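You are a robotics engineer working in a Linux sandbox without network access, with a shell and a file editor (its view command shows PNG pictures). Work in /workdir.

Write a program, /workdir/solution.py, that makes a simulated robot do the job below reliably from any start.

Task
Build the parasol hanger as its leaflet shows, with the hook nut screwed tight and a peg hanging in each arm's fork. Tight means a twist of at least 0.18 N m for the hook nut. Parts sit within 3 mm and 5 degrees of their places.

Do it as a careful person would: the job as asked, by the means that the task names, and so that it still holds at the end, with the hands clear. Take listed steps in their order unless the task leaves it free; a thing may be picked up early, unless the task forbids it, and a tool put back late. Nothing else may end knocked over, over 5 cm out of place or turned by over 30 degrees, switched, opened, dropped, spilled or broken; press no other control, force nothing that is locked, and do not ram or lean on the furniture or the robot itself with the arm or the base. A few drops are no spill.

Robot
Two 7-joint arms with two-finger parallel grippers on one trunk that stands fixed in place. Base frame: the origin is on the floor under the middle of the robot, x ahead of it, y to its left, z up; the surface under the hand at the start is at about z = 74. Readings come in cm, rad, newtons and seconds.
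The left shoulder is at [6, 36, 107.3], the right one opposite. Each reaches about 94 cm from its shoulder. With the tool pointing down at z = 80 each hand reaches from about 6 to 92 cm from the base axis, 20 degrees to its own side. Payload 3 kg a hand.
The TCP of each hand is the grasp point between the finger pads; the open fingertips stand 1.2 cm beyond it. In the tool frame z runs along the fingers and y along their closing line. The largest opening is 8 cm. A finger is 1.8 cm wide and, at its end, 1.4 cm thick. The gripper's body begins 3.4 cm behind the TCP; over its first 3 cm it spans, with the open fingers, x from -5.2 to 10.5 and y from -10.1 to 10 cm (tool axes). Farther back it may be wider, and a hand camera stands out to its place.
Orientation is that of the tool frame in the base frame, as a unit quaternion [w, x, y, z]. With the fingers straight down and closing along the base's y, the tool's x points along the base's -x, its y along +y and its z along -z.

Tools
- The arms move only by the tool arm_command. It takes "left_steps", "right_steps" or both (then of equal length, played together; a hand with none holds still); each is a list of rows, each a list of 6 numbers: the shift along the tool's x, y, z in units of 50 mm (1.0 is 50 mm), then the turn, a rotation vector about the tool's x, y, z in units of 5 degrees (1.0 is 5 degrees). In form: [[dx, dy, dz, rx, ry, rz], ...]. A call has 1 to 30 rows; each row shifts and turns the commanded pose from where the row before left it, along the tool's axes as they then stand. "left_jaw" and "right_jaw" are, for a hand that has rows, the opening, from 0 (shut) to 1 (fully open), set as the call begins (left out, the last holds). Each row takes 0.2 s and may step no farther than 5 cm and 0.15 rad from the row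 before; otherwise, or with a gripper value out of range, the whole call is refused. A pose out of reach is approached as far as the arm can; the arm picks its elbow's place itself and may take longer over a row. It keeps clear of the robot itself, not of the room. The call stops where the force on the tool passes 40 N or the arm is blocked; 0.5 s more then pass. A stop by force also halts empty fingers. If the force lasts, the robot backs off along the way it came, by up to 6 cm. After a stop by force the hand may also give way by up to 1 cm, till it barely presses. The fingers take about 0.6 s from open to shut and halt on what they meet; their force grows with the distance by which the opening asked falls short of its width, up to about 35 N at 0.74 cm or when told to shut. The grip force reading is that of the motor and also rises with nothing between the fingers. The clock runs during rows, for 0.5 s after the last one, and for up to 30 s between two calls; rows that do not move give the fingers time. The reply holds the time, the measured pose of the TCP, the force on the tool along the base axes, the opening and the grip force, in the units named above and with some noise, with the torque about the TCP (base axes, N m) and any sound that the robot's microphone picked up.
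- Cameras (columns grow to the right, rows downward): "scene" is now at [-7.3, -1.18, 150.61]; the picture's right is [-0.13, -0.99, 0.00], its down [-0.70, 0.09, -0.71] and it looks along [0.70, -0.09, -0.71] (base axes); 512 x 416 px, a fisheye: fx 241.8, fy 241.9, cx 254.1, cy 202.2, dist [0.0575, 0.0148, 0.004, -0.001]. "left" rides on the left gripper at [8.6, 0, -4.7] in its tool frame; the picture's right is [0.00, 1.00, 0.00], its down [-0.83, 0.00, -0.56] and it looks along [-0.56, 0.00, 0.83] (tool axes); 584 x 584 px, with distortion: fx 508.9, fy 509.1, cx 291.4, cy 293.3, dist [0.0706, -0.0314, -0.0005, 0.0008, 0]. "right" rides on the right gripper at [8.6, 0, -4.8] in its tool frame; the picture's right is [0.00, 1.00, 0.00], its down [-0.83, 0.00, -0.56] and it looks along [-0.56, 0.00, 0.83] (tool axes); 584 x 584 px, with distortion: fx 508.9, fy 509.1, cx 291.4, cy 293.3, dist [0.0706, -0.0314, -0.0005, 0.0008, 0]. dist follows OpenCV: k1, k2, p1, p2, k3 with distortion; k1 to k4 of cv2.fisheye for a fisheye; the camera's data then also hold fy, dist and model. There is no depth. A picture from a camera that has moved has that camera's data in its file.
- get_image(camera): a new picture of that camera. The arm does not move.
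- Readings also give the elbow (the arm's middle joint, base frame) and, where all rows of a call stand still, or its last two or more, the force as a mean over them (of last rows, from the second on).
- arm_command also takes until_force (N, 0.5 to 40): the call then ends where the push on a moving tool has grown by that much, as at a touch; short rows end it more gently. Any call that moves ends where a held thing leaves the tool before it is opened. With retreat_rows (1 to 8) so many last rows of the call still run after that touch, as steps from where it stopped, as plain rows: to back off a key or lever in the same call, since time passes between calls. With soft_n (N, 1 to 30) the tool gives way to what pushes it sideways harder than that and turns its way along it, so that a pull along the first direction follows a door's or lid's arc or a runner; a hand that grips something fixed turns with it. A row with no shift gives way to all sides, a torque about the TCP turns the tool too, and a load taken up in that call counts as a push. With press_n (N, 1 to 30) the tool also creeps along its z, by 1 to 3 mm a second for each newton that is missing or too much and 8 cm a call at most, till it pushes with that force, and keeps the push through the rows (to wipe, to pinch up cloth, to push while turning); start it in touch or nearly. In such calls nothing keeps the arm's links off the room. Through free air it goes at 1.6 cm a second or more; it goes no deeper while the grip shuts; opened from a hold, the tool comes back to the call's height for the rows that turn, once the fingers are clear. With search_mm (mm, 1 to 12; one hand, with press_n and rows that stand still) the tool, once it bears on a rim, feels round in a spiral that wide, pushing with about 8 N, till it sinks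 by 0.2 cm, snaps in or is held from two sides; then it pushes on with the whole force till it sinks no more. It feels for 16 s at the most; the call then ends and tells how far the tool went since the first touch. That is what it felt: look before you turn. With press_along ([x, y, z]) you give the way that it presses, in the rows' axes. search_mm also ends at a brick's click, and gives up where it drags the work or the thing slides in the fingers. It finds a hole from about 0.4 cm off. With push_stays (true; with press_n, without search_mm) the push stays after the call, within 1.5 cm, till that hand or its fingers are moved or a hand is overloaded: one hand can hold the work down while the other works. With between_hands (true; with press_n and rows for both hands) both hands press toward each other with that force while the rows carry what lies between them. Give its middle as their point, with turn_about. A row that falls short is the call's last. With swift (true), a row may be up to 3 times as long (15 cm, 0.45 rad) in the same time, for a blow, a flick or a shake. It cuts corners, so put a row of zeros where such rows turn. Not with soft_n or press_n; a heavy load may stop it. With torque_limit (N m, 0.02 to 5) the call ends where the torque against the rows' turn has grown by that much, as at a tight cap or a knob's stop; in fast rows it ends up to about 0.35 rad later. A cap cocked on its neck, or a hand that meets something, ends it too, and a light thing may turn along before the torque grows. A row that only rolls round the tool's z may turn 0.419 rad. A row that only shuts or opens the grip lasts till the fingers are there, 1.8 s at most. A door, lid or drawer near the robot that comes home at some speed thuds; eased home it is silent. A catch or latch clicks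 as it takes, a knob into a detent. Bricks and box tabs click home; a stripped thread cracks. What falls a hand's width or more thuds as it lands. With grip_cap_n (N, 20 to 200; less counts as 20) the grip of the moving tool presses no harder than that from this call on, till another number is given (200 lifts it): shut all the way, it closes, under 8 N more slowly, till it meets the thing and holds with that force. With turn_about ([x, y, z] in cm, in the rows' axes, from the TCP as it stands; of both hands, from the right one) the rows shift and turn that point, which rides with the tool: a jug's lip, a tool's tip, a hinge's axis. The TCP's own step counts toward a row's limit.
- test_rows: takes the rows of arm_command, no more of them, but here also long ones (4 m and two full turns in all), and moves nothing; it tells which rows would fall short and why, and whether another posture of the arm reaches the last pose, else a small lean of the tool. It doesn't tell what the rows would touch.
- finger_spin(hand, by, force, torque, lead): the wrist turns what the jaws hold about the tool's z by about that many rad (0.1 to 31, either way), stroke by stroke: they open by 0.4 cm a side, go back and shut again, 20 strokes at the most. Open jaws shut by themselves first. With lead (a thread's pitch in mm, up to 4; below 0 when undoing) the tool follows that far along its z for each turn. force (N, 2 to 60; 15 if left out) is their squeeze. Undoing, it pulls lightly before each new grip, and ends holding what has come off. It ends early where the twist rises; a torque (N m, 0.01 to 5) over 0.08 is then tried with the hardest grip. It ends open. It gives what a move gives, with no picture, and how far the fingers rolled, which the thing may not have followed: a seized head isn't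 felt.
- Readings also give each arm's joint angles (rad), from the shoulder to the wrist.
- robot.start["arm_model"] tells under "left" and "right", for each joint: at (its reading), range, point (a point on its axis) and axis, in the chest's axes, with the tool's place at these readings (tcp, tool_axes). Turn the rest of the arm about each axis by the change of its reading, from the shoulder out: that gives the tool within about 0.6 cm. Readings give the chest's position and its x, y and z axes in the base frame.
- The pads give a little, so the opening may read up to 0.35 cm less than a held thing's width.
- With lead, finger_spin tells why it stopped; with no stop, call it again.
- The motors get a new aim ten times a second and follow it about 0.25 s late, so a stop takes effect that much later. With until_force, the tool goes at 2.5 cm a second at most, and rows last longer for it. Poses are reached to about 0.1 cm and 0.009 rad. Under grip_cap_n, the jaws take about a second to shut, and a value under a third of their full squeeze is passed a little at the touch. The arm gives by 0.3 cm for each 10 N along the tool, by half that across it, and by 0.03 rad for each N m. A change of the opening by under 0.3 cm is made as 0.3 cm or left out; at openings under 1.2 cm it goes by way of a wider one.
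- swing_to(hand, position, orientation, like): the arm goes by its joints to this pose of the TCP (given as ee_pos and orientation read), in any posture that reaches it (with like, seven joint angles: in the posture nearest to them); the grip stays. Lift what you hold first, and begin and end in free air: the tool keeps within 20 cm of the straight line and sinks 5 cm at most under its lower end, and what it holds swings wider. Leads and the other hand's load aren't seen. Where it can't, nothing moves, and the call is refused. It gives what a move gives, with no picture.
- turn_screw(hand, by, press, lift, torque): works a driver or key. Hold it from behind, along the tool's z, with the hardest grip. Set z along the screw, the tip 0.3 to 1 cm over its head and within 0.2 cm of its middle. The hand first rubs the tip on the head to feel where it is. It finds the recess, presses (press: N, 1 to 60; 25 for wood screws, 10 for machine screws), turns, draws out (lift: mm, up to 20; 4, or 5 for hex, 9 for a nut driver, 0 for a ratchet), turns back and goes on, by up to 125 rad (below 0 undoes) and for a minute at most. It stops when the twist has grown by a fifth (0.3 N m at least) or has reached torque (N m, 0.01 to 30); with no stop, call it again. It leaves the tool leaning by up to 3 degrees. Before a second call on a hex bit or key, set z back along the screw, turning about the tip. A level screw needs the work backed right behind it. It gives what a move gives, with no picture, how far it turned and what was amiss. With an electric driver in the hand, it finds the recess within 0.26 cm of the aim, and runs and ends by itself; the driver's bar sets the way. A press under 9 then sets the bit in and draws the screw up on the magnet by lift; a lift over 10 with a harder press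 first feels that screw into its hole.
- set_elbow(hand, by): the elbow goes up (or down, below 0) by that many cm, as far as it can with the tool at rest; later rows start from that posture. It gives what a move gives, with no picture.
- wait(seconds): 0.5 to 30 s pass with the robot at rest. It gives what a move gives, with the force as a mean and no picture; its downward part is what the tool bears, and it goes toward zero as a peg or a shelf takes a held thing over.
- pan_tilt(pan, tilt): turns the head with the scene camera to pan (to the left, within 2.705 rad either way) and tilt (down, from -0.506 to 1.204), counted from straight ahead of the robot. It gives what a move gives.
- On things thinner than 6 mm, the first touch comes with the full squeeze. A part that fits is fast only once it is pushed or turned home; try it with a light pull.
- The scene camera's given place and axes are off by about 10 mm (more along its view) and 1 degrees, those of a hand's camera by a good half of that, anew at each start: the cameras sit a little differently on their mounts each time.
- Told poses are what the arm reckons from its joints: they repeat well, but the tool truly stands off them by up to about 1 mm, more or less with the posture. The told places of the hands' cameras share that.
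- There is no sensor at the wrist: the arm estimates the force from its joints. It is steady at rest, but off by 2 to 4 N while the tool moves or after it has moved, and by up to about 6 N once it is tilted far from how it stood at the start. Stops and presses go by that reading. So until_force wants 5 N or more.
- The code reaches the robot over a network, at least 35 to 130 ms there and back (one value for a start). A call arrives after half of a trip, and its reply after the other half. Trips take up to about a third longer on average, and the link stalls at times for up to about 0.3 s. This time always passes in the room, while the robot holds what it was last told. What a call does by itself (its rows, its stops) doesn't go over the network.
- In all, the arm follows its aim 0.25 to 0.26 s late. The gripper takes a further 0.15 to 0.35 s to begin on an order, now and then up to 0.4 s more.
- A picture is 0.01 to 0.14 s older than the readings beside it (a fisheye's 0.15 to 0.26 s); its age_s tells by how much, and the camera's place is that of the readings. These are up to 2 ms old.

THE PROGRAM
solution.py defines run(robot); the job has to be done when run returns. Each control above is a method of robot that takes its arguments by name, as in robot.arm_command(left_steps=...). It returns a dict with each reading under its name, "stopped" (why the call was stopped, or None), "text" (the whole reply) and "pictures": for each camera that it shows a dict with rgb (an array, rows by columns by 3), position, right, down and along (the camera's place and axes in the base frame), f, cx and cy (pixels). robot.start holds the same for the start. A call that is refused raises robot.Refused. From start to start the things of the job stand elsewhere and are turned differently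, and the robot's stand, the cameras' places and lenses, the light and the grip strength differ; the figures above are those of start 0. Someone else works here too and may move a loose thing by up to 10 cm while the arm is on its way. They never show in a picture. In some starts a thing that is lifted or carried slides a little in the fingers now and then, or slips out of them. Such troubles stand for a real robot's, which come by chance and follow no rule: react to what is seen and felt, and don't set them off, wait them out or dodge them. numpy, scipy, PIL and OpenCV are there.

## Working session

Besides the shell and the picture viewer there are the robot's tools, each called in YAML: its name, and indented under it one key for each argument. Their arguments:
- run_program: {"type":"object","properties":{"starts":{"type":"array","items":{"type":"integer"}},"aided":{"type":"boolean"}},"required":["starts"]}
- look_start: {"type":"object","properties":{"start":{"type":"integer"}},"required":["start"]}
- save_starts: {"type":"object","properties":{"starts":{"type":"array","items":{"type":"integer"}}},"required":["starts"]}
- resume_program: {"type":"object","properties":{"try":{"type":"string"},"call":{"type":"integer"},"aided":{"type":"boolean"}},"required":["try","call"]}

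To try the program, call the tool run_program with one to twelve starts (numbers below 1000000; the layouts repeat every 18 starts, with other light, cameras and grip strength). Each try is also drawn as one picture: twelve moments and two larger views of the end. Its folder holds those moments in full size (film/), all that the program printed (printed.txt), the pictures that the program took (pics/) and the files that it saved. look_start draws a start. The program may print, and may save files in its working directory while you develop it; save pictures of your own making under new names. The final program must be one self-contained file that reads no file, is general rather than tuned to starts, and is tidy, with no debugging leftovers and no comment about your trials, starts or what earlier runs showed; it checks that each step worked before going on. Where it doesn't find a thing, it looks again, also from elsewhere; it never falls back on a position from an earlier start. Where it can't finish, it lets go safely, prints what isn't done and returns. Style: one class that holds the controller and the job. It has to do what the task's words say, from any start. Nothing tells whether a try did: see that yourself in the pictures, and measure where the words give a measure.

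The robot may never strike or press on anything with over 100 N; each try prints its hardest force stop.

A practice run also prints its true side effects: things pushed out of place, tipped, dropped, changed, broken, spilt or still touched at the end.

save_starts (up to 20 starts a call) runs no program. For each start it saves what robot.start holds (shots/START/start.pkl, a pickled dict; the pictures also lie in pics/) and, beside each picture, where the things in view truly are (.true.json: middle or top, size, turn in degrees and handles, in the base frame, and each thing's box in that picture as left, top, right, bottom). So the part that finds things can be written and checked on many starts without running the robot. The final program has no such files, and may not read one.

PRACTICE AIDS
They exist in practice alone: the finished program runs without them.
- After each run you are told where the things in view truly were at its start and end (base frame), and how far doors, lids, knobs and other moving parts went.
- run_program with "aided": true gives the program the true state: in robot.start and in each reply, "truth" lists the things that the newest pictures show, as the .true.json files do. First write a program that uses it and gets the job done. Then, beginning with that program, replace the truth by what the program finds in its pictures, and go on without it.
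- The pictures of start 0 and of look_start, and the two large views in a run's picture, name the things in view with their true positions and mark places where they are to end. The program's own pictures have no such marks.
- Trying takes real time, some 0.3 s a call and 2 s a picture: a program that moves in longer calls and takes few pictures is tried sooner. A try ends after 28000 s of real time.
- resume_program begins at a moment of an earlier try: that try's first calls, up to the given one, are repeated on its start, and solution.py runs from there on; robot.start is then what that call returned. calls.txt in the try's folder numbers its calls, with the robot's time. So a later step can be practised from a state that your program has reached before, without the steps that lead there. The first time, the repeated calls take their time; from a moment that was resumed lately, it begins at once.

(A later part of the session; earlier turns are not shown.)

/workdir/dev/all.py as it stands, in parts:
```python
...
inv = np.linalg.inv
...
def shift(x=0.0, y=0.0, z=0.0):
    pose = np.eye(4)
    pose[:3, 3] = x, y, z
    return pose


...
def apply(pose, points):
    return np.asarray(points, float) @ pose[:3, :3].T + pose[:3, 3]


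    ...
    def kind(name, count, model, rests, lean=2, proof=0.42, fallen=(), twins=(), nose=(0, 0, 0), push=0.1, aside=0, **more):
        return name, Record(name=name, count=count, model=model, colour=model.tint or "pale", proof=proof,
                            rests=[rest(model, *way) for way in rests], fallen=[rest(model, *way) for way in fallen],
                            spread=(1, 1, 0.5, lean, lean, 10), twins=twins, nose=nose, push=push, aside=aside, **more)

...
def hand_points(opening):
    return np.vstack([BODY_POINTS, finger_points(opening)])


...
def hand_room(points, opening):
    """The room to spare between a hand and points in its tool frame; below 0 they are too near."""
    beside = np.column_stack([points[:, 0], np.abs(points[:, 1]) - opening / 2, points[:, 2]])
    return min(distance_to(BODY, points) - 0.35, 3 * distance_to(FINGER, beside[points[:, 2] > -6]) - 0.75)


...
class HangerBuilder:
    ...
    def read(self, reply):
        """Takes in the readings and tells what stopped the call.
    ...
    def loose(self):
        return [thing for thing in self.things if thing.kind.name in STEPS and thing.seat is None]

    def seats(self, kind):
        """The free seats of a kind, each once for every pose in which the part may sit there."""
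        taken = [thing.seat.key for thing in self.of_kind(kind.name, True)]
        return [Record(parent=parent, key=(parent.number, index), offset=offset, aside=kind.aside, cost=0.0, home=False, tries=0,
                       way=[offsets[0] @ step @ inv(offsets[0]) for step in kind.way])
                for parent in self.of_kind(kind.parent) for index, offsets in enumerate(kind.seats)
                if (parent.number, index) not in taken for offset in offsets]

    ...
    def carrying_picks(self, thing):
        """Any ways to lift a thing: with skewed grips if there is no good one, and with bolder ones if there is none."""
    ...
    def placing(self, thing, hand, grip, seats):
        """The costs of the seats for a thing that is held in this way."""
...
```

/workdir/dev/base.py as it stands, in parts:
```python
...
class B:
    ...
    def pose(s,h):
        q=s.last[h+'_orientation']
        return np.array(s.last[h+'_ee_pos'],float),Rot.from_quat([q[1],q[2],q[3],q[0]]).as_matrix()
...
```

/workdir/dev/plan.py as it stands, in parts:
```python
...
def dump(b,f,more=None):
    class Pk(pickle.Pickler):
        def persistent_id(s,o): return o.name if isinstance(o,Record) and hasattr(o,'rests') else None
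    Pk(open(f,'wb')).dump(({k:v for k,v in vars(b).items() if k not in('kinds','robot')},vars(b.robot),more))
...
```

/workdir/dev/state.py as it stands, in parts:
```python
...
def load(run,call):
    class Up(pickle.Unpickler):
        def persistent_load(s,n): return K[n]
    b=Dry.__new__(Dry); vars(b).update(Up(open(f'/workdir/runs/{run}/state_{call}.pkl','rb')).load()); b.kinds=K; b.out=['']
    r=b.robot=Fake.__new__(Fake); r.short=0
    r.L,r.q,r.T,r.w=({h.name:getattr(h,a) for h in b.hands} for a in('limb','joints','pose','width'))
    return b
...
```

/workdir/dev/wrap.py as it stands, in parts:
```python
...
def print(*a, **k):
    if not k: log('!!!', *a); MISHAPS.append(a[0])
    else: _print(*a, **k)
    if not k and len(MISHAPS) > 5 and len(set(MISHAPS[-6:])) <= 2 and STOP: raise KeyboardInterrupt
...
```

View /workdir/v/a.png

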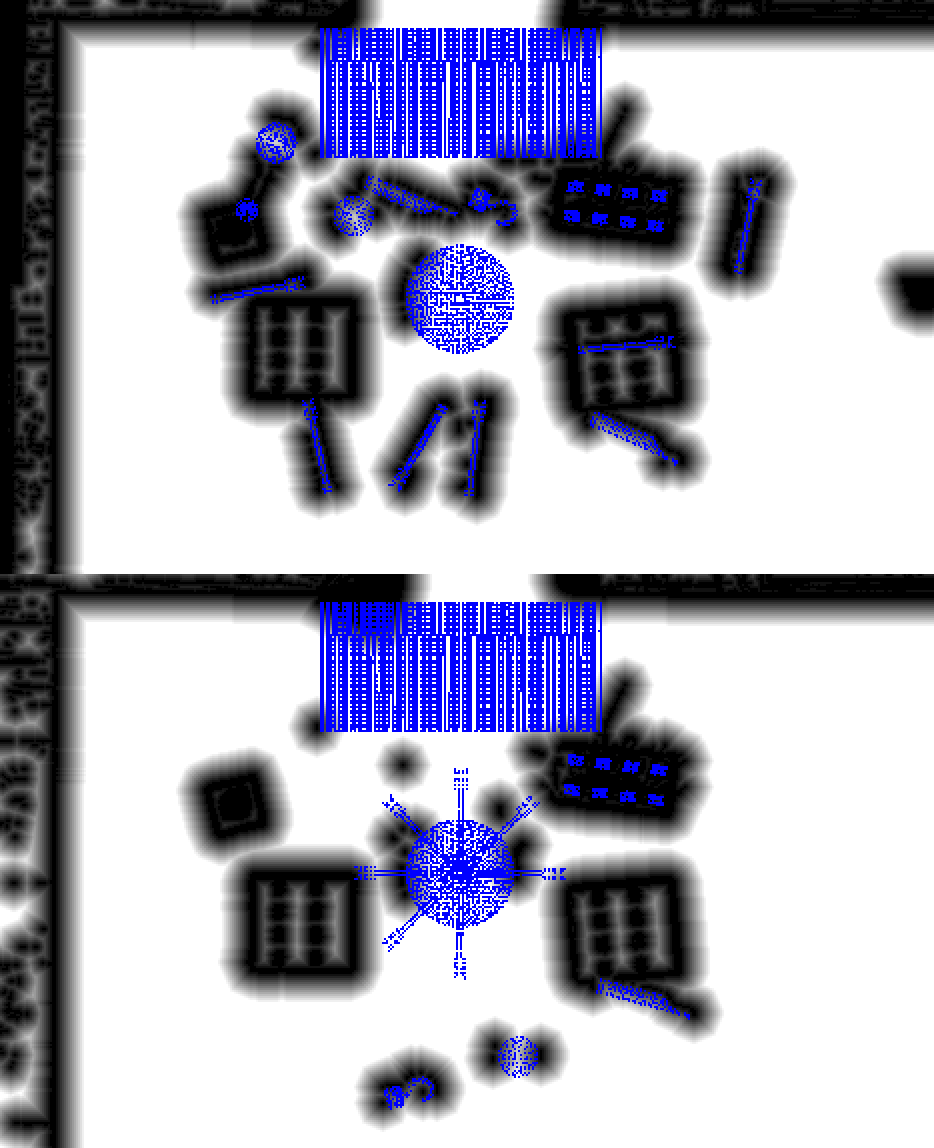

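```bash
cd /workdir; cat > /tmp/a.py <<'E'
exec(open('/workdir/dev/state.py').read())
np.set_printoptions(precision=2,suppress=True)
for call in (547,609):
    b=load('024_start38',call)
    th=[t for t in b.loose() if t.kind.name=='arm' and abs(t.pose[1,3]+20)<2][0]
    print('==',call,th.pose[:3,3],len(b.failed))
    P=b.carrying_picks(th); seats=b.seats(th.kind)
    places=[]
    for hand, grip in product(b.hands, th.kind.grips):
        costs=b.placing(th,hand,grip,seats); places.append(Record(hand=hand,grip=grip,cost=grip.cost+costs.min()))
    print([(p.hand.name[0],p.grip.pose[0,3].round(0),round(float(np.degrees(np.arcsin(p.grip.pose[0,2])))),round(p.cost,1)) for p in places])
    for p in P:
        ok=[]
        for pl in places:
            if pl.hand is not p.hand and np.isfinite(pl.cost):
                skin = apply(p.grip.pose, hand_points(p.grip.opening))
                r=min(hand_room(apply(inv(pl.grip.pose @ shift(z=-back)), skin), pl.grip.opening) for back in (0, 3, 6))
                ok.append(round(r,1))
        print(p.hand.name,p.grip.pose[:3,3],'z',p.grip.pose[:3,2],'x',p.grip.pose[0,0].round(1),'cost %.1f'%p.cost,ok)
E
OMP_NUM_THREADS=1 python /tmp/a.py 2>&1 | sed 's/np.float64//g' | tail -90
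```

```text
right [2.05 1.   1.02] z [-0.25 -0.97 -0.  ] x -1.0 cost 11.0 [(-0.8), (-0.8), (-0.8), (-0.8), (-0.8), (-0.7), (-0.4), (-0.4)]
right [5.5  0.93 1.02] z [-0.21 -0.98 -0.  ] x -1.0 cost 11.0 [(-0.8), (-0.8), (-0.8), (-0.8), (-0.8), (-0.8), (-0.8), (-0.8)]
right [2.03 0.83 1.02] z [-0.03 -1.   -0.  ] x 1.0 cost 11.0 [(-0.8), (-0.8), (-0.8), (-0.8), (-0.4), (-0.4), (-0.2), (0.6)]
right [2.01 0.83 1.02] z [-0.01 -1.    0.  ] x -1.0 cost 11.0 [(-0.8), (-0.8), (-0.8), (-0.8), (-0.4), (-0.4), (0.0), (0.8)]
right [2.01 0.83 1.02] z [-0.01 -1.    0.  ] x 1.0 cost 11.1 [(-0.8), (-0.8), (-0.8), (-0.8), (-0.4), (-0.4), (0.0), (0.8)]
left [8.65 0.99 1.02] z [-0.05 -1.    0.  ] x -1.0 cost 11.1 [(-0.4), (-0.4), (-0.4), (-0.8), (-0.8), (-0.8), (-0.8)]
left [8.59 0.99 1.02] z [ 0.01 -1.   -0.  ] x -1.0 cost 11.1 [(-0.4), (-0.4), (-0.4), (-0.8), (-0.8), (-0.8), (-0.8)]
left [5.55 1.06 1.02] z [-0.05 -1.    0.  ] x -1.0 cost 11.1 [(-0.8), (-0.8), (-0.8), (-0.8), (-0.8), (-0.8), (-0.8)]
left [5.49 1.06 1.02] z [ 0.01 -1.   -0.  ] x -1.0 cost 11.1 [(-0.8), (-0.8), (-0.8), (-0.8), (-0.8), (-0.8), (-0.8)]
right [2.03 0.83 1.02] z [-0.03 -1.   -0.  ] x -1.0 cost 11.1 [(-0.8), (-0.8), (-0.8), (-0.8), (-0.4), (-0.4), (-0.2), (0.6)]
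left [8.68 1.03 1.02] z [-0.08 -1.    0.  ] x 1.0 cost 11.2 [(-0.4), (-0.4), (-0.4), (-0.8), (-0.7), (-0.8), (-0.8)]
right [5.49 1.06 1.02] z [ 0.01 -1.    0.  ] x 1.0 cost 11.2 [(-0.8), (-0.8), (-0.8), (-0.8), (-0.8), (-0.8), (-0.8), (-0.8)]
right [5.49 1.06 1.02] z [ 0.01 -1.   -0.  ] x -1.0 cost 11.2 [(-0.8), (-0.8), (-0.8), (-0.8), (-0.8), (-0.8), (-0.8), (-0.8)]
right [5.55 1.06 1.02] z [-0.05 -1.    0.  ] x 1.0 cost 11.2 [(-0.8), (-0.8), (-0.8), (-0.8), (-0.8), (-0.8), (-0.8), (-0.8)]
left [2.03 0.83 1.02] z [-0.03 -1.   -0.  ] x 1.0 cost 11.2 [(-0.8), (-0.8), (-0.8), (-0.8), (-0.4), (-0.4), (0.6)]
right [8.6  0.86 1.02] z [-0.21 -0.98 -0.  ] x -1.0 cost 11.3 [(-0.4), (-0.4), (-0.4), (-0.8), (-0.8), (-0.8), (-0.8), (-0.8)]
right [5.54 0.93 1.02] z [-0.25 -0.97 -0.  ] x -1.0 cost 11.3 [(-0.8), (-0.8), (-0.8), (-0.8), (-0.8), (-0.8), (-0.8), (-0.8)]
right [8.68 1.03 1.02] z [-0.08 -1.    0.  ] x 1.0 cost 11.3 [(-0.4), (-0.4), (-0.4), (-0.8), (-0.7), (-0.8), (-0.8), (-0.8)]
right [8.59 0.99 1.02] z [ 0.01 -1.    0.  ] x 1.0 cost 11.3 [(-0.4), (-0.4), (-0.4), (-0.8), (-0.8), (-0.8), (-0.8), (-0.8)]
right [8.59 0.99 1.02] z [ 0.01 -1.   -0.  ] x -1.0 cost 11.3 [(-0.4), (-0.4), (-0.4), (-0.8), (-0.8), (-0.8), (-0.8), (-0.8)]
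right [8.65 0.99 1.02] z [-0.05 -1.    0.  ] x 1.0 cost 11.3 [(-0.4), (-0.4), (-0.4), (-0.8), (-0.8), (-0.8), (-0.8), (-0.8)]
left [2.01 0.83 1.02] z [-0.01 -1.    0.  ] x 1.0 cost 11.4 [(-0.8), (-0.8), (-0.8), (-0.8), (-0.4), (-0.4), (0.8)]
right [8.65 0.99 1.02] z [-0.05 -1.    0.  ] x -1.0 cost 11.4 [(-0.4), (-0.4), (-0.4), (-0.8), (-0.8), (-0.8), (-0.8), (-0.8)]
right [5.55 1.06 1.02] z [-0.05 -1.    0.  ] x -1.0 cost 11.5 [(-0.8), (-0.8), (-0.8), (-0.8), (-0.8), (-0.8), (-0.8), (-0.8)]
right [8.68 1.03 1.02] z [-0.08 -1.    0.  ] x -1.0 cost 11.5 [(-0.4), (-0.4), (-0.4), (-0.8), (-0.7), (-0.8), (-0.8), (-0.8)]
left [5.55 1.06 1.02] z [-0.05 -1.    0.  ] x 1.0 cost 11.6 [(-0.8), (-0.8), (-0.8), (-0.8), (-0.8), (-0.8), (-0.8)]
right [8.64 0.86 1.02] z [-0.25 -0.97 -0.  ] x -1.0 cost 11.7 [(-0.4), (-0.4), (-0.4), (-0.8), (-0.6), (-0.8), (-0.8), (-0.8)]
right [5.56 1.22 1.02] z [ 0.16 -0.99  0.  ] x 1.0 cost 11.7 [(-0.8), (-0.8), (-0.8), (-0.8), (-0.8), (-0.8), (-0.8), (-0.8)]
left [2.03 0.99 1.02] z [-0.24 -0.97 -0.  ] x -1.0 cost 11.7 [(-0.8), (-0.8), (-0.8), (-0.8), (-0.8), (-0.5), (-0.4)]
left [8.65 0.99 1.02] z [-0.05 -1.    0.  ] x 1.0 cost 11.8 [(-0.4), (-0.4), (-0.4), (-0.8), (-0.8), (-0.8), (-0.8)]
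left [5.56 1.22 1.02] z [ 0.16 -0.99  0.  ] x 1.0 cost 11.8 [(-0.8), (-0.8), (-0.8), (-0.8), (-0.8), (-0.8), (-0.8)]
left [2.01 0.99 1.02] z [-0.22 -0.98  0.  ] x -1.0 cost 11.9 [(-0.8), (-0.8), (-0.8), (-0.8), (-0.6), (-0.4), (-0.4)]
left [5.49 1.06 1.02] z [ 0.01 -1.    0.  ] x 1.0 cost 11.9 [(-0.8), (-0.8), (-0.8), (-0.8), (-0.8), (-0.8), (-0.8)]
left [8.59 0.99 1.02] z [ 0.01 -1.    0.  ] x 1.0 cost 11.9 [(-0.4), (-0.4), (-0.4), (-0.8), (-0.8), (-0.8), (-0.8)]
right [2.03 0.99 1.02] z [-0.24 -0.97 -0.  ] x -1.0 cost 12.0 [(-0.8), (-0.8), (-0.8), (-0.8), (-0.8), (-0.5), (-0.4), (-0.4)]
right [2.01 0.99 1.02] z [-0.22 -0.98  0.  ] x -1.0 cost 12.1 [(-0.8), (-0.8), (-0.8), (-0.8), (-0.6), (-0.4), (-0.4), (-0.4)]
right [2.01 0.99 1.02] z [ 0.2  -0.98  0.  ] x 1.0 cost 12.1 [(-0.8), (-0.8), (-0.8), (-0.8), (-0.4), (0.1), (1.3), (0.9)]
right [2.03 0.99 1.02] z [ 0.18 -0.98 -0.  ] x 1.0 cost 12.2 [(-0.8), (-0.8), (-0.8), (-0.8), (-0.4), (-0.1), (1.2), (0.9)]
left [2.03 0.99 1.02] z [ 0.18 -0.98 -0.  ] x 1.0 cost 12.3 [(-0.8), (-0.8), (-0.8), (-0.8), (-0.4), (-0.1), (0.9)]
left [2.01 0.99 1.02] z [ 0.2  -0.98  0.  ] x 1.0 cost 12.5 [(-0.8), (-0.8), (-0.8), (-0.8), (-0.4), (0.1), (0.9)]
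right [8.61 0.95 1.02] z [ 0.4  -0.92  0.  ] x 0.9 cost 12.5 [(-0.8), (-0.8), (-0.8), (-0.8), (-0.8), (-0.8), (-0.8), (-0.8)]
left [8.61 0.95 1.02] z [ 0.4  -0.92  0.  ] x 0.9 cost 12.7 [(-0.8), (-0.8), (-0.8), (-0.8), (-0.8), (-0.8), (-0.8)]
right [8.55 1.19 1.02] z [-0.17 -0.99  0.  ] x -1.0 cost 13.2 [(-0.4), (-0.4), (-0.4), (-0.8), (-0.8), (-0.8), (-0.8), (-0.8)]
right [8.55 1.19 1.02] z [ 0.25 -0.97  0.  ] x 1.0 cost 13.2 [(-0.4), (-0.4), (-0.8), (-0.8), (-0.8), (-0.8), (-0.8), (-0.8)]
left [8.55 1.19 1.02] z [ 0.25 -0.97  0.  ] x 1.0 cost 13.2 [(-0.4), (-0.4), (-0.8), (-0.8), (-0.8), (-0.8), (-0.8)]
left [8.56 1.03 1.02] z [ 0.04 -1.    0.  ] x -1.0 cost 13.6 [(-0.4), (-0.4), (-0.8), (-0.8), (-0.8), (-0.8), (-0.8)]
right [8.56 1.03 1.02] z [ 0.04 -1.    0.  ] x -1.0 cost 13.9 [(-0.4), (-0.4), (-0.8), (-0.8), (-0.8), (-0.8), (-0.8), (-0.8)]
right [8.56 1.03 1.02] z [ 0.04 -1.    0.  ] x 1.0 cost 13.9 [(-0.4), (-0.4), (-0.8), (-0.8), (-0.8), (-0.8), (-0.8), (-0.8)]
left [8.56 1.03 1.02] z [ 0.04 -1.    0.  ] x 1.0 cost 13.9 [(-0.4), (-0.4), (-0.8), (-0.8), (-0.8), (-0.8), (-0.8)]
left [8.7  1.19 1.02] z [ 0.13 -0.99  0.  ] x 1.0 cost 14.2 [(-0.4), (-0.4), (-0.8), (-0.8), (-0.8), (-0.8), (-0.8)]
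right [8.7  1.19 1.02] z [ 0.13 -0.99  0.  ] x 1.0 cost 14.3 [(-0.4), (-0.4), (-0.8), (-0.8), (-0.8), (-0.8), (-0.8), (-0.8)]
left [8.6  0.96 1.02] z [ 0.41 -0.91 -0.  ] x 0.9 cost 14.7 [(-0.8), (-0.8), (-0.8), (-0.8), (-0.8), (-0.8), (-0.8)]
left [5.5  1.03 1.02] z [ 0.41 -0.91 -0.  ] x 0.9 cost 14.7 [(-0.8), (-0.8), (-0.8), (-0.8), (-0.8), (-0.8), (-0.8)]
right [8.71 1.29 1.02] z [-0.48 -0.88  0.  ] x -0.9 cost 14.7 [(0.0), (-0.4), (-0.4), (-0.8), (-0.8), (-0.8), (-0.8), (-0.8)]
right [5.5  1.03 1.02] z [ 0.41 -0.91 -0.  ] x 0.9 cost 14.9 [(-0.8), (-0.8), (-0.8), (-0.8), (-0.8), (-0.8), (-0.8), (-0.8)]
right [8.6  0.96 1.02] z [ 0.41 -0.91 -0.  ] x 0.9 cost 14.9 [(-0.8), (-0.8), (-0.8), (-0.8), (-0.8), (-0.8), (-0.8), (-0.8)]
left [5.55 1.03 1.02] z [-0.45 -0.89 -0.  ] x -0.9 cost 15.0 [(-0.8), (-0.8), (-0.8), (-0.8), (-0.8), (-0.8), (-0.8)]
left [2.05 1.1  1.02] z [-0.45 -0.89 -0.  ] x -0.9 cost 15.0 [(-0.8), (-0.8), (-0.8), (-0.8), (-0.8), (-0.8), (-0.8)]
left [8.64 0.96 1.02] z [-0.45 -0.89 -0.  ] x -0.9 cost 15.4 [(-0.1), (-0.4), (-0.4), (-0.8), (-0.8), (-0.8), (-0.8)]
right [2.   1.11 1.02] z [ 0.41 -0.91 -0.  ] x 0.9 cost 15.5 [(-0.8), (-0.8), (-0.8), (-0.8), (-0.1), (0.7), (1.3), (0.9)]
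right [8.55 1.3  1.02] z [-0.37 -0.93  0.  ] x -0.9 cost 15.8 [(0.0), (-0.4), (-0.4), (-0.8), (-0.8), (-0.8), (-0.8), (-0.8)]
right [2.05 1.1  1.02] z [-0.45 -0.89 -0.  ] x -0.9 cost 15.9 [(-0.8), (-0.8), (-0.8), (-0.8), (-0.8), (-0.8), (-0.8), (-0.8)]
left [2.04 1.1  1.02] z [-0.44 -0.9  -0.  ] x -0.9 cost 16.3 [(-0.8), (-0.8), (-0.8), (-0.8), (-0.8), (-0.8), (-0.8)]
right [2.04 1.1  1.02] z [-0.44 -0.9  -0.  ] x -0.9 cost 16.9 [(-0.8), (-0.8), (-0.8), (-0.8), (-0.8), (-0.8), (-0.8), (-0.8)]
== 609 [ 45.2  -20.24  74.61] 4
[('l', (4.0), 0, (0.1)), ('l', (4.0), -12, (0.7)), ('l', (4.0), -24, (1.6)), ('l', (4.0), -36, (3.4)), ('l', (6.0), 0, (1.7)), ('l', (6.0), -12, (1.4)), ('l', (6.0), -24, (2.5)), ('l', (6.0), -36, (4.5)), ('r', (4.0), 0, (0.2)), ('r', (4.0), -12, (0.8)), ('r', (4.0), -24, (1.7)), ('r', (4.0), -36, (3.5)), ('r', (6.0), 0, (1.9)), ('r', (6.0), -12, (1.6)), ('r', (6.0), -24, (inf)), ('r', (6.0), -36, (4.7))]
left [5.53 0.64 1.02] z [-0.05 -1.    0.  ] x -1.0 cost 3.5 [(-0.8), (-0.8), (-0.8), (-0.8), (-0.8), (-0.8), (-0.8)]
right [5.53 0.64 1.02] z [-0.05 -1.    0.  ] x -1.0 cost 3.8 [(-0.8), (-0.8), (-0.8), (-0.8), (-0.8), (-0.8), (-0.8), (-0.8)]
right [5.53 0.64 1.02] z [-0.05 -1.    0.  ] x 1.0 cost 3.8 [(-0.8), (-0.8), (-0.8), (-0.8), (-0.8), (-0.8), (-0.8), (-0.8)]
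left [5.53 0.64 1.02] z [-0.05 -1.    0.  ] x 1.0 cost 4.8 [(-0.8), (-0.8), (-0.8), (-0.8), (-0.8), (-0.8), (-0.8)]
left [5.54 0.8  1.02] z [-0.25 -0.97  0.  ] x -1.0 cost 4.9 [(-0.8), (-0.8), (-0.8), (-0.8), (-0.8), (-0.8), (-0.8)]
right [5.54 0.8  1.02] z [ 0.16 -0.99  0.  ] x 1.0 cost 5.0 [(-0.8), (-0.8), (-0.8), (-0.8), (-0.8), (-0.8), (-0.8), (-0.8)]
right [5.54 0.8  1.02] z [-0.25 -0.97  0.  ] x -1.0 cost 5.2 [(-0.8), (-0.8), (-0.8), (-0.8), (-0.8), (-0.8), (-0.8), (-0.8)]
left [5.54 0.8  1.02] z [ 0.16 -0.99  0.  ] x 1.0 cost 5.5 [(-0.8), (-0.8), (-0.8), (-0.8), (-0.8), (-0.8), (-0.8)]
left [8.62 0.5  1.02] z [-0.05 -1.    0.  ] x -1.0 cost 7.5 [(-0.4), (-0.4), (-0.4), (-0.8), (-0.8), (-0.8), (-0.8)]
right [8.62 0.5  1.02] z [-0.05 -1.    0.  ] x -1.0 cost 7.9 [(-0.4), (-0.4), (-0.4), (-0.8), (-0.8), (-0.8), (-0.8), (-0.8)]
right [8.62 0.5  1.02] z [-0.05 -1.    0.  ] x 1.0 cost 7.9 [(-0.4), (-0.4), (-0.4), (-0.8), (-0.8), (-0.8), (-0.8), (-0.8)]
left [8.63 0.66 1.02] z [-0.25 -0.97  0.  ] x -1.0 cost 9.0 [(-0.4), (-0.4), (-0.4), (-0.8), (-0.6), (-0.8), (-0.8)]
left [8.62 0.5  1.02] z [-0.05 -1.    0.  ] x 1.0 cost 9.0 [(-0.4), (-0.4), (-0.4), (-0.8), (-0.8), (-0.8), (-0.8)]
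right [8.63 0.66 1.02] z [ 0.16 -0.99  0.  ] x 1.0 cost 9.1 [(-0.4), (-0.8), (-0.8), (-0.8), (-0.8), (-0.8), (-0.8), (-0.8)]
right [8.63 0.66 1.02] z [-0.25 -0.97  0.  ] x -1.0 cost 9.3 [(-0.4), (-0.4), (-0.4), (-0.8), (-0.6), (-0.8), (-0.8), (-0.8)]
left [8.63 0.66 1.02] z [ 0.16 -0.99  0.  ] x 1.0 cost 9.7 [(-0.4), (-0.8), (-0.8), (-0.8), (-0.8), (-0.8), (-0.8)]
left [2.04 0.81 1.02] z [-0.05 -1.    0.  ] x -1.0 cost 11.5 [(-0.8), (-0.8), (-0.8), (-0.8), (-0.4), (-0.4), (0.5)]
right [2.04 0.81 1.02] z [-0.05 -1.    0.  ] x 1.0 cost 11.7 [(-0.8), (-0.8), (-0.8), (-0.8), (-0.4), (-0.4), (-0.3), (0.5)]
right [2.04 0.81 1.02] z [-0.05 -1.    0.  ] x -1.0 cost 11.7 [(-0.8), (-0.8), (-0.8), (-0.8), (-0.4), (-0.4), (-0.3), (0.5)]
left [2.04 0.81 1.02] z [-0.05 -1.    0.  ] x 1.0 cost 12.5 [(-0.8), (-0.8), (-0.8), (-0.8), (-0.4), (-0.4), (0.5)]
left [2.05 0.97 1.02] z [-0.25 -0.97  0.  ] x -1.0 cost 12.9 [(-0.8), (-0.8), (-0.8), (-0.8), (-0.8), (-0.7), (-0.4)]
right [2.05 0.97 1.02] z [ 0.16 -0.99  0.  ] x 1.0 cost 13.0 [(-0.8), (-0.8), (-0.8), (-0.8), (-0.4), (-0.2), (1.1), (0.9)]
right [2.05 0.97 1.02] z [-0.25 -0.97  0.  ] x -1.0 cost 13.2 [(-0.8), (-0.8), (-0.8), (-0.8), (-0.8), (-0.7), (-0.4), (-0.4)]
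left [2.05 0.97 1.02] z [ 0.16 -0.99  0.  ] x 1.0 cost 13.4 [(-0.8), (-0.8), (-0.8), (-0.8), (-0.4), (-0.2), (0.9)]
```

```bash
cd /workdir; for a in "39 245 254" "40 279 288" "43 103 112" "48 228 237" "42 134 142"; do set -- $a; echo "=== $1"; dev/lg 024_start$1 $2 $3 200 | grep -v 'survey\|CHECKP\|direct_plan\|passing_plan' | tail -13; done
```

```text
=== 39
 #245 566.8 l 1 {'left_jaw': np.float64(0.36845247239387524)} [71.0, -3.81, 95.26] F [-1.1, 0.9, 1.3] Tz -0.12 w 2.88 
 #246 567.7 l 1 [71.08, -3.79, 99.19] F [0.4, 0.9, 0.2] Tz -0.17 w 2.88 
 #248 575.3 swing l [90.15, 25.7, 83.49] F [0.5, -0.8, 0.5] Tz -0.16 w 2.88 dq 0.07
 = measure arm[92.17 19.09 74.08|-4.6 -0.2 105.0] -> fit[92.15 18.96 74.09|-0.2 0.3 105.0] sup 0.77 n504
 #251 578.5 l 1 [90.19, 25.63, 81.2] F [-2.4, 0.0, 0.6] Tz 0.01 w 2.88 left hand out of reach, approached as far as the arm can: row 1 (row 1: the arm is stretched; short by 0.5 cm and 0.017 rad) 
 #252 580.1 l 9 {'uf': 8} [90.0, 25.71, 79.34] F [0.4, -0.9, 0.8] Tz -0.11 w 2.88 left hand out of reach, approached as far as the arm can: row 5 (row 5: joint 7 at its end (1 is at the shoulder); sho
 #253 581.3 l 2 [90.3, 25.7, 83.48] F [-2.8, -0.3, -1.4] Tz -0.12 w 2.88 
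!!! Mishap: the arm was missed by the fingers
=== 40
 #280 544.3 swing r [57.51, -51.19, 83.06] F [0.6, 1.5, 0.8] Tz -0.05 w 2.5 dq 0.01
 = measure arm[53.58 -51.17 73.95|-0.1 -0.1 0.1] -> fit[53.19 -51.13 74.13|-0.3 0.4 0.1] sup 0.87 n343
 #283 546.7 r 1 [57.32, -51.12, 80.32] F [1.5, 1.4, 1.0] Tz 0.05 w 2.5 
 #284 549.1 r 9 {'uf': 8} [57.29, -51.15, 76.11] F [0.4, 1.0, 0.3] Tz -0.07 w 2.5 
 #285 550.2 r 1 {'right_jaw': 0.0} [57.29, -51.15, 76.1] F [0.3, 0.9, 0.3] Tz -0.07 w 0.0 
 #286 551.4 r 1 {'right_jaw': 0.3} [57.28, -51.15, 76.1] F [0.3, 0.8, 0.2] Tz -0.06 w 2.4 
 #287 553.3 r 3 [57.35, -51.05, 83.11] F [0.6, -0.2, -0.3] Tz 0.1 w 2.4 
!!! Mishap: the arm was missed by the fingers
=== 43
 #103 227.3 l 1 {'left_jaw': 0.3} [30.78, -7.87, 87.98] F [-0.6, 0.1, -0.2] Tz -0.07 w 2.42 
 #104 229.1 swing l [53.13, 8.19, 83.2] F [-0.7, 0.6, 0.0] Tz 0.0 w 2.42 dq 0.01
 = measure arm[53.69 12.07 73.97|-0.8 -0.9 -99.6] -> fit[53.84 12.30 74.18|-0.7 0.3 -99.7] sup 0.64 n335
 #107 231.8 l 1 [53.24, 8.15, 80.37] F [0.0, 0.5, 0.5] Tz 0.04 w 2.42 
 #108 234.2 l 9 {'uf': 8} [53.29, 8.19, 76.16] F [-0.1, 1.5, -0.5] Tz 0.04 w 2.42 
 #109 235.4 l 1 {'left_jaw': 0.0} [53.29, 8.2, 76.16] F [-0.1, 1.2, -0.5] Tz 0.05 w 0.0 
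 #110 236.6 l 1 {'left_jaw': 0.3} [53.29, 8.2, 76.16] F [0.1, 1.3, -0.5] Tz 0.06 w 2.39 
 #111 237.8 l 3 [53.22, 8.15, 83.14] F [-0.4, 0.0, -1.5] Tz 0.13 w 2.39 
!!! Mishap: the arm was missed by the fingers
=== 48
 #228 452.4 l 1 {'left_jaw': 0.3} [61.17, -14.68, 96.34] F [0.4, -1.0, -1.1] Tz -0.23 w 2.41 
 #229 456.0 swing l [30.41, -21.37, 83.2] F [0.9, -0.4, -0.7] Tz -0.06 w 2.41 dq 0.01
 = measure arm[26.33 -21.39 74.12|0.0 0.8 0.1] -> fit[26.33 -21.38 74.27|0.2 0.8 0.1] sup 0.85 n369
 #232 458.7 l 1 [30.47, -21.37, 80.41] F [-0.2, -0.5, 0.9] Tz -0.09 w 2.41 
 #233 461.1 l 9 {'uf': 8} [30.51, -21.4, 76.18] F [0.3, -1.5, 0.8] Tz -0.09 w 2.41 
 #234 462.4 l 1 {'left_jaw': 0.0} [30.5, -21.4, 76.2] F [0.3, -1.5, 0.8] Tz -0.08 w 0.0 
 #235 463.6 l 1 {'left_jaw': 0.3} [30.51, -21.4, 76.2] F [0.2, -1.6, 0.8] Tz -0.09 w 2.4 
 #236 464.8 l 3 [30.5, -21.4, 83.23] F [-0.2, -1.7, -1.3] Tz -0.35 w 2.4 
!!! Mishap: the arm was missed by the fingers
=== 42
 #134 250.0 l 1 {'left_jaw': 0.0} [69.51, -15.89, 82.58] F [0.3, 0.7, 1.0] Tz 0.09 w 1.4 
 #135 251.6 l 5 [69.56, -15.91, 89.55] F [0.8, 0.8, -0.2] Tz 0.01 w 1.4 
> set_down left (54)
 #136 252.8 l 1 [69.52, -15.88, 93.49] F [0.2, -0.5, 0.0] Tz 0.14 w 1.4 
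 #140 259.0 swing l [26.88, -20.27, 88.09] F [0.3, 0.5, -0.9] Tz -0.17 w 1.4 dq 0.03
 REFUSED swing_to it found no way there; nothing moved
 #141 265.6 l 30 {'uf': 15} [21.64, -17.25, 88.77] F [-0.4, 1.2, -1.2] Tz -0.14 w 1.4 
!!! Mishap: the left arm was stopped on its way
> put_aside left
> set_down left (54)
```

```bash
cd /workdir; cat > /tmp/t.py <<'E'
import sys,pickle,numpy as np
for run,call,xy in (('024_start40',282,(60,-51)),('024_start43',106,(53,5)),('024_start48',231,(33,-21))):
    d=pickle.load(open(f'/workdir/runs/{run}/dump.pkl','rb')); print(run)
    last=None
    for v in d['views']:
        if call-60<v['call']<call+50:
            s=[(t['centre'],t['yaw'],t['tilt']) for t in v['truth'] or [] if t['name']=='parasol arm' and np.hypot(t['centre'][0]-xy[0],t['centre'][1]-xy[1])<13 and t['centre'][2]<80]
            if s and s!=last: print(v['call'],s)
            last=s or last
E
python /tmp/t.py
```

```text
024_start40
227 [([60.4, -51.1, 75.1], 0.0, 0)]
296 [([56.0, -55.6, 75.1], -6.0, 0)]
024_start43
49 [([52.5, 5.2, 75.1], -100.0, 0), ([42.2, 5.8, 75.1], -77.0, 0)]
118 [([54.1, -2.0, 75.1], -98.0, 0), ([42.2, 5.8, 75.1], -77.0, 0)]
024_start48
173 [([33.6, -21.4, 75.1], 0.0, 0), ([33.5, -10.8, 75.1], -90.0, 0)]
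217 [([33.6, -21.4, 75.1], 0.0, 0)]
243 [([34.8, -27.8, 75.1], -14.0, 0)]
```

```bash
cd /workdir; for s in 39 40 42 43 44 46 48; do echo "== $s"; grep -a "torque_limit\|'tl'" runs/024_start$s/log.txt | tail -3 | cut -c1-170; grep -ac "'tl'\|torque_limit" runs/024_start$s/log.txt; done; tail -3 runs/024_start44/calls.txt | cut -c1-300; grep -a torque runs/024_start44/calls.txt | tail -2 | cut -c1-100,900-; ls runs/024_start44/film | head -20; cat dev/build.sh
```

```text
== 39
   #690 1436.3 arm_c r 30 {'torque_limit': 0.45} [71.09, -3.96, 98.97] F [-0.1, -2.2, 1.8] Tz -0.02 w 0.64   
   #694 1449.0 arm_c r 30 {'torque_limit': 0.45} [71.07, -4.02, 99.04] F [0.5, -2.0, -1.1] Tz 0.15 w 0.64 stopped in row 6 (right hand): the torque grew by the amount ask
   #698 1455.9 arm_c r 30 {'torque_limit': 0.45} [71.03, -3.97, 98.94] F [0.8, -2.6, -1.0] Tz 0.04 w 0.64 stopped in row 7 (right hand): the torque grew by the amount ask
10
== 40
   #702 1363.0 arm_c r 30 {'torque_limit': 0.45} [71.13, -13.98, 98.46] F [-0.6, 1.2, 3.3] Tz 0.2 w 0.64   
   #706 1374.0 arm_c r 30 {'torque_limit': 0.45} [71.2, -14.12, 98.46] F [0.1, 0.1, 1.0] Tz 0.11 w 0.62 stopped in row 7 (right hand): the torque grew by the amount asked
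   #710 1381.8 arm_c r 30 {'torque_limit': 0.45} [71.15, -14.08, 98.34] F [0.6, 1.5, 0.5] Tz 0.46 w 0.62 stopped in row 8 (right hand): the torque grew by the amount aske
10
== 42
   #603 1141.9 arm_c l 30 {'torque_limit': 0.45} [61.02, -4.01, 98.66] F [0.4, 1.0, 0.2] Tz 0.08 w 0.66   
   #607 1154.1 arm_c l 30 {'torque_limit': 0.45} [61.03, -4.03, 98.62] F [1.4, 0.8, -0.2] Tz 0.14 w 0.8 stopped in row 7 (left hand): the torque grew by the amount asked;
   #611 1162.9 arm_c l 30 {'torque_limit': 0.45} [61.02, -4.02, 98.61] F [0.9, 0.8, 0.0] Tz 0.39 w 1.01 stopped in row 12 (left hand): the torque grew by the amount asked
10
== 43
   #809 1608.9 arm_c l 30 {'torque_limit': 0.45} [66.0, 1.01, 98.72] F [-0.9, 0.5, 0.6] Tz 0.08 w 0.6   
   #813 1621.3 arm_c l 30 {'torque_limit': 0.45} [66.0, 1.01, 98.7] F [-0.4, -1.4, 0.2] Tz 0.45 w 0.62 stopped in row 8 (left hand): the torque grew by the amount asked; 
   #817 1628.1 arm_c l 30 {'torque_limit': 0.45} [66.01, 1.02, 98.63] F [-0.3, 0.4, 1.0] Tz 0.32 w 0.65 stopped in row 6 (left hand): the torque grew by the amount asked;
10
== 44
   #484 901.2 arm_c r 30 {'torque_limit': 0.45} [65.97, 1.13, 98.87] F [0.9, -1.9, 2.3] Tz 0.17 w 0.62   
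   #488 913.6 arm_c r 30 {'torque_limit': 0.45} [65.93, 1.11, 98.91] F [1.3, -1.0, -0.8] Tz 0.3 w 0.63 stopped in row 8 (right hand): the torque grew by the amount asked;
   #492 920.1 arm_c r 30 {'torque_limit': 0.45} [65.91, 1.11, 98.83] F [0.7, -1.4, -1.7] Tz 0.54 w 0.63 stopped in row 6 (right hand): the torque grew by the amount asked
10
== 46
   #772 1476.1 arm_c l 30 {'torque_limit': 0.45} [60.99, 6.04, 98.85] F [0.4, -1.9, 0.8] Tz 0.13 w 0.62   
   #776 1488.4 arm_c l 30 {'torque_limit': 0.45} [61.06, 6.06, 98.81] F [0.3, -0.8, -1.5] Tz 0.17 w 0.64 stopped in row 7 (left hand): the torque grew by the amount asked
   #780 1494.8 arm_c l 30 {'torque_limit': 0.45} [61.06, 6.08, 98.77] F [-0.7, -1.8, -1.3] Tz 0.23 w 0.62 stopped in row 7 (left hand): the torque grew by the amount aske
10
== 48
   #573 1132.1 arm_c r 30 {'torque_limit': 0.45} [60.94, -8.88, 98.81] F [1.7, -1.4, 5.3] Tz -0.04 w 0.63   
   #577 1143.9 arm_c r 30 {'torque_limit': 0.45} [60.82, -8.87, 98.79] F [1.4, 0.2, 1.8] Tz 0.09 w 0.62 stopped in row 5 (right hand): the torque grew by the amount asked
   #581 1152.1 arm_c r 30 {'torque_limit': 0.45} [60.83, -8.88, 98.78] F [0.9, 0.3, 1.6] Tz -0.01 w 0.62 stopped in row 10 (right hand): the torque grew by the amount ask
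10
795 1428.5 s get_image
796 1434.5 s swing_to
797 1436.7 s swing_to
00_0s.png
01_35s.png
02_72s.png
03_177s.png
04_250s.png
05_347s.png
06_481s.png
07_658s.png
08_869s.png
09_1069s.png
10_1251s.png
11_1437s.png
#!/bin/bash
# usage: build.sh final | build.sh [STOP_T] [RUN_DIR CALL] ; dev/extra.py is appended when present
cd /workdir
cat src/*.py > solution.py
[ "$1" = final ] && exit
python - "$@" <<'PY'
import sys,base64,zlib,os
a=sys.argv[1:]; stop=float(a[0]) if a else 0
st=base64.b64encode(zlib.compress(open(f'runs/{a[1]}/state_{a[2]}.pkl','rb').read())).decode() if len(a)>2 else ''
open('solution.py','a').write(f'\nSTOP={stop}\nCALL0={a[2] if st else 0}\nSTATE={st!r}\n'+open('dev/wrap.py').read()+(open('dev/extra.py').read() if os.path.exists('dev/extra.py') else ''))
PY
```

View /workdir/runs/024_start43/film.png

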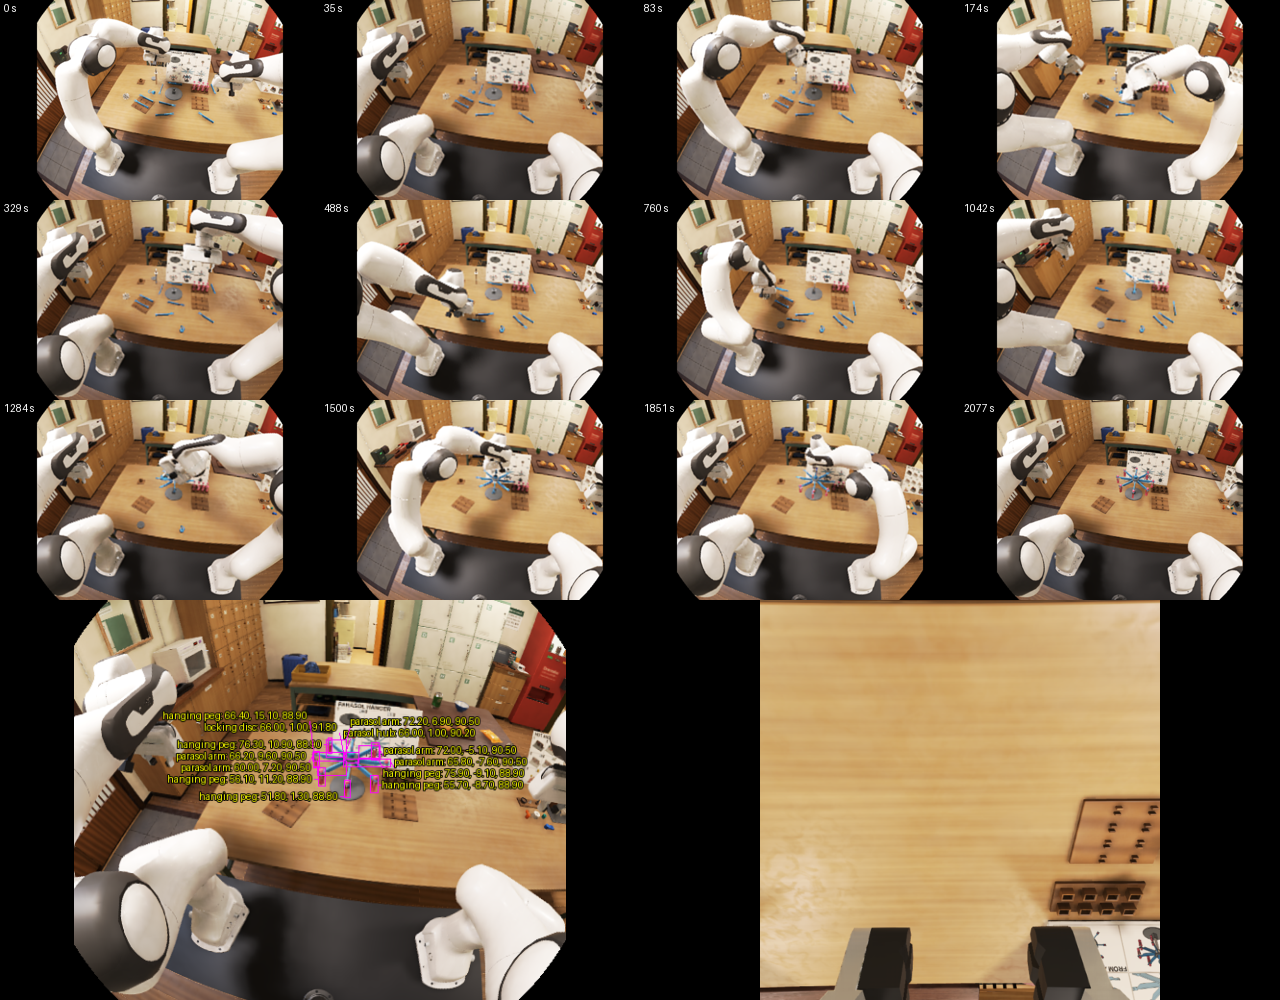

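```bash
cd /workdir; for a in "39 121 125" "40 572 577" "43 344 349" "43 264 268" "46 140 144" "46 630 636" "43 664 676"; do set -- $a; echo "=== $1"; dev/lg 024_start$1 $2 $3 170 | grep -v 'survey\|CHECKP\|direct_plan\|passing_plan' | tail -9; done
```

```text
=== 39
 #121 273.8 r 1 [85.23, -0.56, 80.12] F [0.0, -1.5, -1.0] Tz -0.16 w 7.6 
 #122 276.2 r 9 {'uf': 8} [85.24, -0.61, 75.84] F [0.3, -1.6, -1.9] Tz -0.25 w 7.6 
 #123 277.9 r 1 {'right_jaw': 0.0} [85.25, -0.61, 75.84] F [0.7, -1.9, -1.4] Tz -0.22 w 5.52 
 #124 279.5 r 5 [85.18, -0.6, 82.53] F [-0.3, -1.3, -3.6] Tz -0.12 w 3.28 stopped in row 5 (right hand): the held thing left the tool; the commanded pose is now the measu
!!! Mishap: the disc is slipping in the right hand
!!! Mishap: the disc slipped out of the right hand
=== 40
 #572 1052.7 r 1 [47.24, -29.44, 79.65] F [0.6, 1.3, 2.4] Tz 0.1 w 7.62 
 #573 1055.0 r 9 {'uf': 8} [47.29, -29.48, 75.43] F [1.7, 0.3, 0.1] Tz 0.15 w 7.62 
 #574 1056.7 r 1 {'right_jaw': 0.0} [47.29, -29.48, 75.43] F [1.8, 0.4, 0.0] Tz 0.15 w 5.6 
 #575 1058.3 r 5 [47.3, -29.5, 82.44] F [0.9, -0.4, -0.6] Tz -0.15 w 5.6 
> insert right (8)
 #576 1060.5 r 4 [47.31, -29.57, 95.44] F [1.8, 0.5, 0.2] Tz 0.04 w 4.24 stopped in row 4 (right hand): the held thing left the tool; the commanded pose is now the measur
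!!! Mishap: the disc is slipping in the right hand
!!! Mishap: the disc slipped out of the right hand
=== 43
 = measure hub[55.24 42.13 74.04|0.3 0.4 5.6] -> fit[55.21 42.24 74.09|-0.2 -0.2 5.6] sup 0.74 n1144
 #346 755.6 l 1 [55.26, 42.27, 80.09] F [-0.4, -0.8, -1.1] Tz -0.14 w 7.15 
 #347 758.0 l 9 {'uf': 8} [55.22, 42.28, 75.97] F [-0.7, -1.2, -0.4] Tz 0.05 w 7.15 
 #348 759.7 l 1 {'left_jaw': 0.0} [55.22, 42.28, 75.97] F [-0.9, -1.2, -0.6] Tz 0.04 w 5.41 
 #349 761.3 l 5 [55.17, 42.23, 81.8] F [0.3, -0.7, -1.0] Tz -0.15 w 0.0 stopped in row 5 (left hand): the held thing left the tool; the commanded pose is now the measured
!!! Mishap: the hub slipped out of the left hand
=== 43
 #267 592.6 swing l [65.87, 31.28, 108.01] F [-0.4, -1.6, 0.7] Tz -0.14 w 0.49 dq 0.07
 #268 594.1 l 9 [65.87, 35.4, 96.86] F [1.5, -1.1, 1.0] Tz -0.05 w 0.0 stopped in row 5 (left hand): the held thing left the tool; the commanded pose is now the measured 
!!! Mishap: the arm slipped out of the left hand
=== 46
 #140 293.4 r 9 {'uf': 8} [73.95, -6.86, 77.58] F [1.1, 0.1, -0.5] Tz 0.06 w 3.62 
 #141 294.6 r 1 {'right_jaw': 0.0} [73.97, -6.8, 77.72] F [1.9, 1.0, 1.8] Tz 0.11 w 2.0 
 #142 296.1 r 5 [73.92, -6.86, 84.57] F [0.5, 0.7, -1.5] Tz 0.03 w 1.97 
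> set_down right (54)
 #143 298.1 r 1 [73.98, -6.84, 88.49] F [0.3, -0.5, -1.5] Tz -0.02 w 1.97 
 #144 299.8 swing r [65.36, 2.05, 86.38] F [0.1, 0.0, -1.1] Tz -0.02 w 0.0 stopped (right hand): the held thing left the tool; the commanded pose is now the measured one 
!!! Mishap: the nut slipped out of the right hand
=== 46
 #630 1145.1 l 1 {'left_jaw': 0.0} [36.19, 0.34, 76.03] F [1.3, -0.2, 1.7] Tz 0.03 w 2.91 
 #631 1146.7 l 5 [36.11, 0.34, 83.08] F [1.2, 1.3, -1.3] Tz -0.24 w 2.91 
> hand_over left (12)
 #632 1149.3 l 3 [36.03, 0.32, 91.18] F [0.5, 0.4, -1.9] Tz -0.18 w 2.91 
 #635 1154.3 swing l [52.0, -10.0, 104.01] F [0.4, -1.0, 1.1] Tz 0.08 w 2.93 dq 0.06
 #636 1155.0 l 2 [52.0, -9.99, 102.86] F [-0.1, -0.8, 1.9] Tz 0.26 w 0.0 stopped in row 1 (left hand): the held thing left the tool; the commanded pose is now the measure
!!! Mishap: the nut slipped out of the left hand
=== 43
 #671 1314.0 r 4 {'uf': 8} [60.57, -4.29, 93.04] F [0.9, -1.3, -0.4] Tz -0.02 w 0.52 
 = measure_load arm[64.84 0.04 90.45|0.4 -0.4 -134.3] -> fit[64.72 0.09 91.09|0.4 2.6 -134.3] sup 0.86 n204
 = measure hub[65.90 1.05 89.03|0.1 0.5 90.8] -> fit[65.77 1.05 89.04|-0.4 0.5 89.7] sup 0.78 n874
 = misplacement arm[64.72 0.09 91.09|0.4 2.6 -134.3] -> 0.10 1.73 2.9 0.0s
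 #674 1318.4 r 3 [60.52, -4.49, 94.32] F [0.3, -1.3, -1.1] Tz -0.27 w 0.52 
 #675 1319.6 r 3 [60.51, -4.41, 95.37] F [0.1, -0.6, -1.1] Tz -0.15 w 0.52 
!!! Mishap: the arm is held so that it cannot be put in
> put_aside right
> set_down right (54)
```

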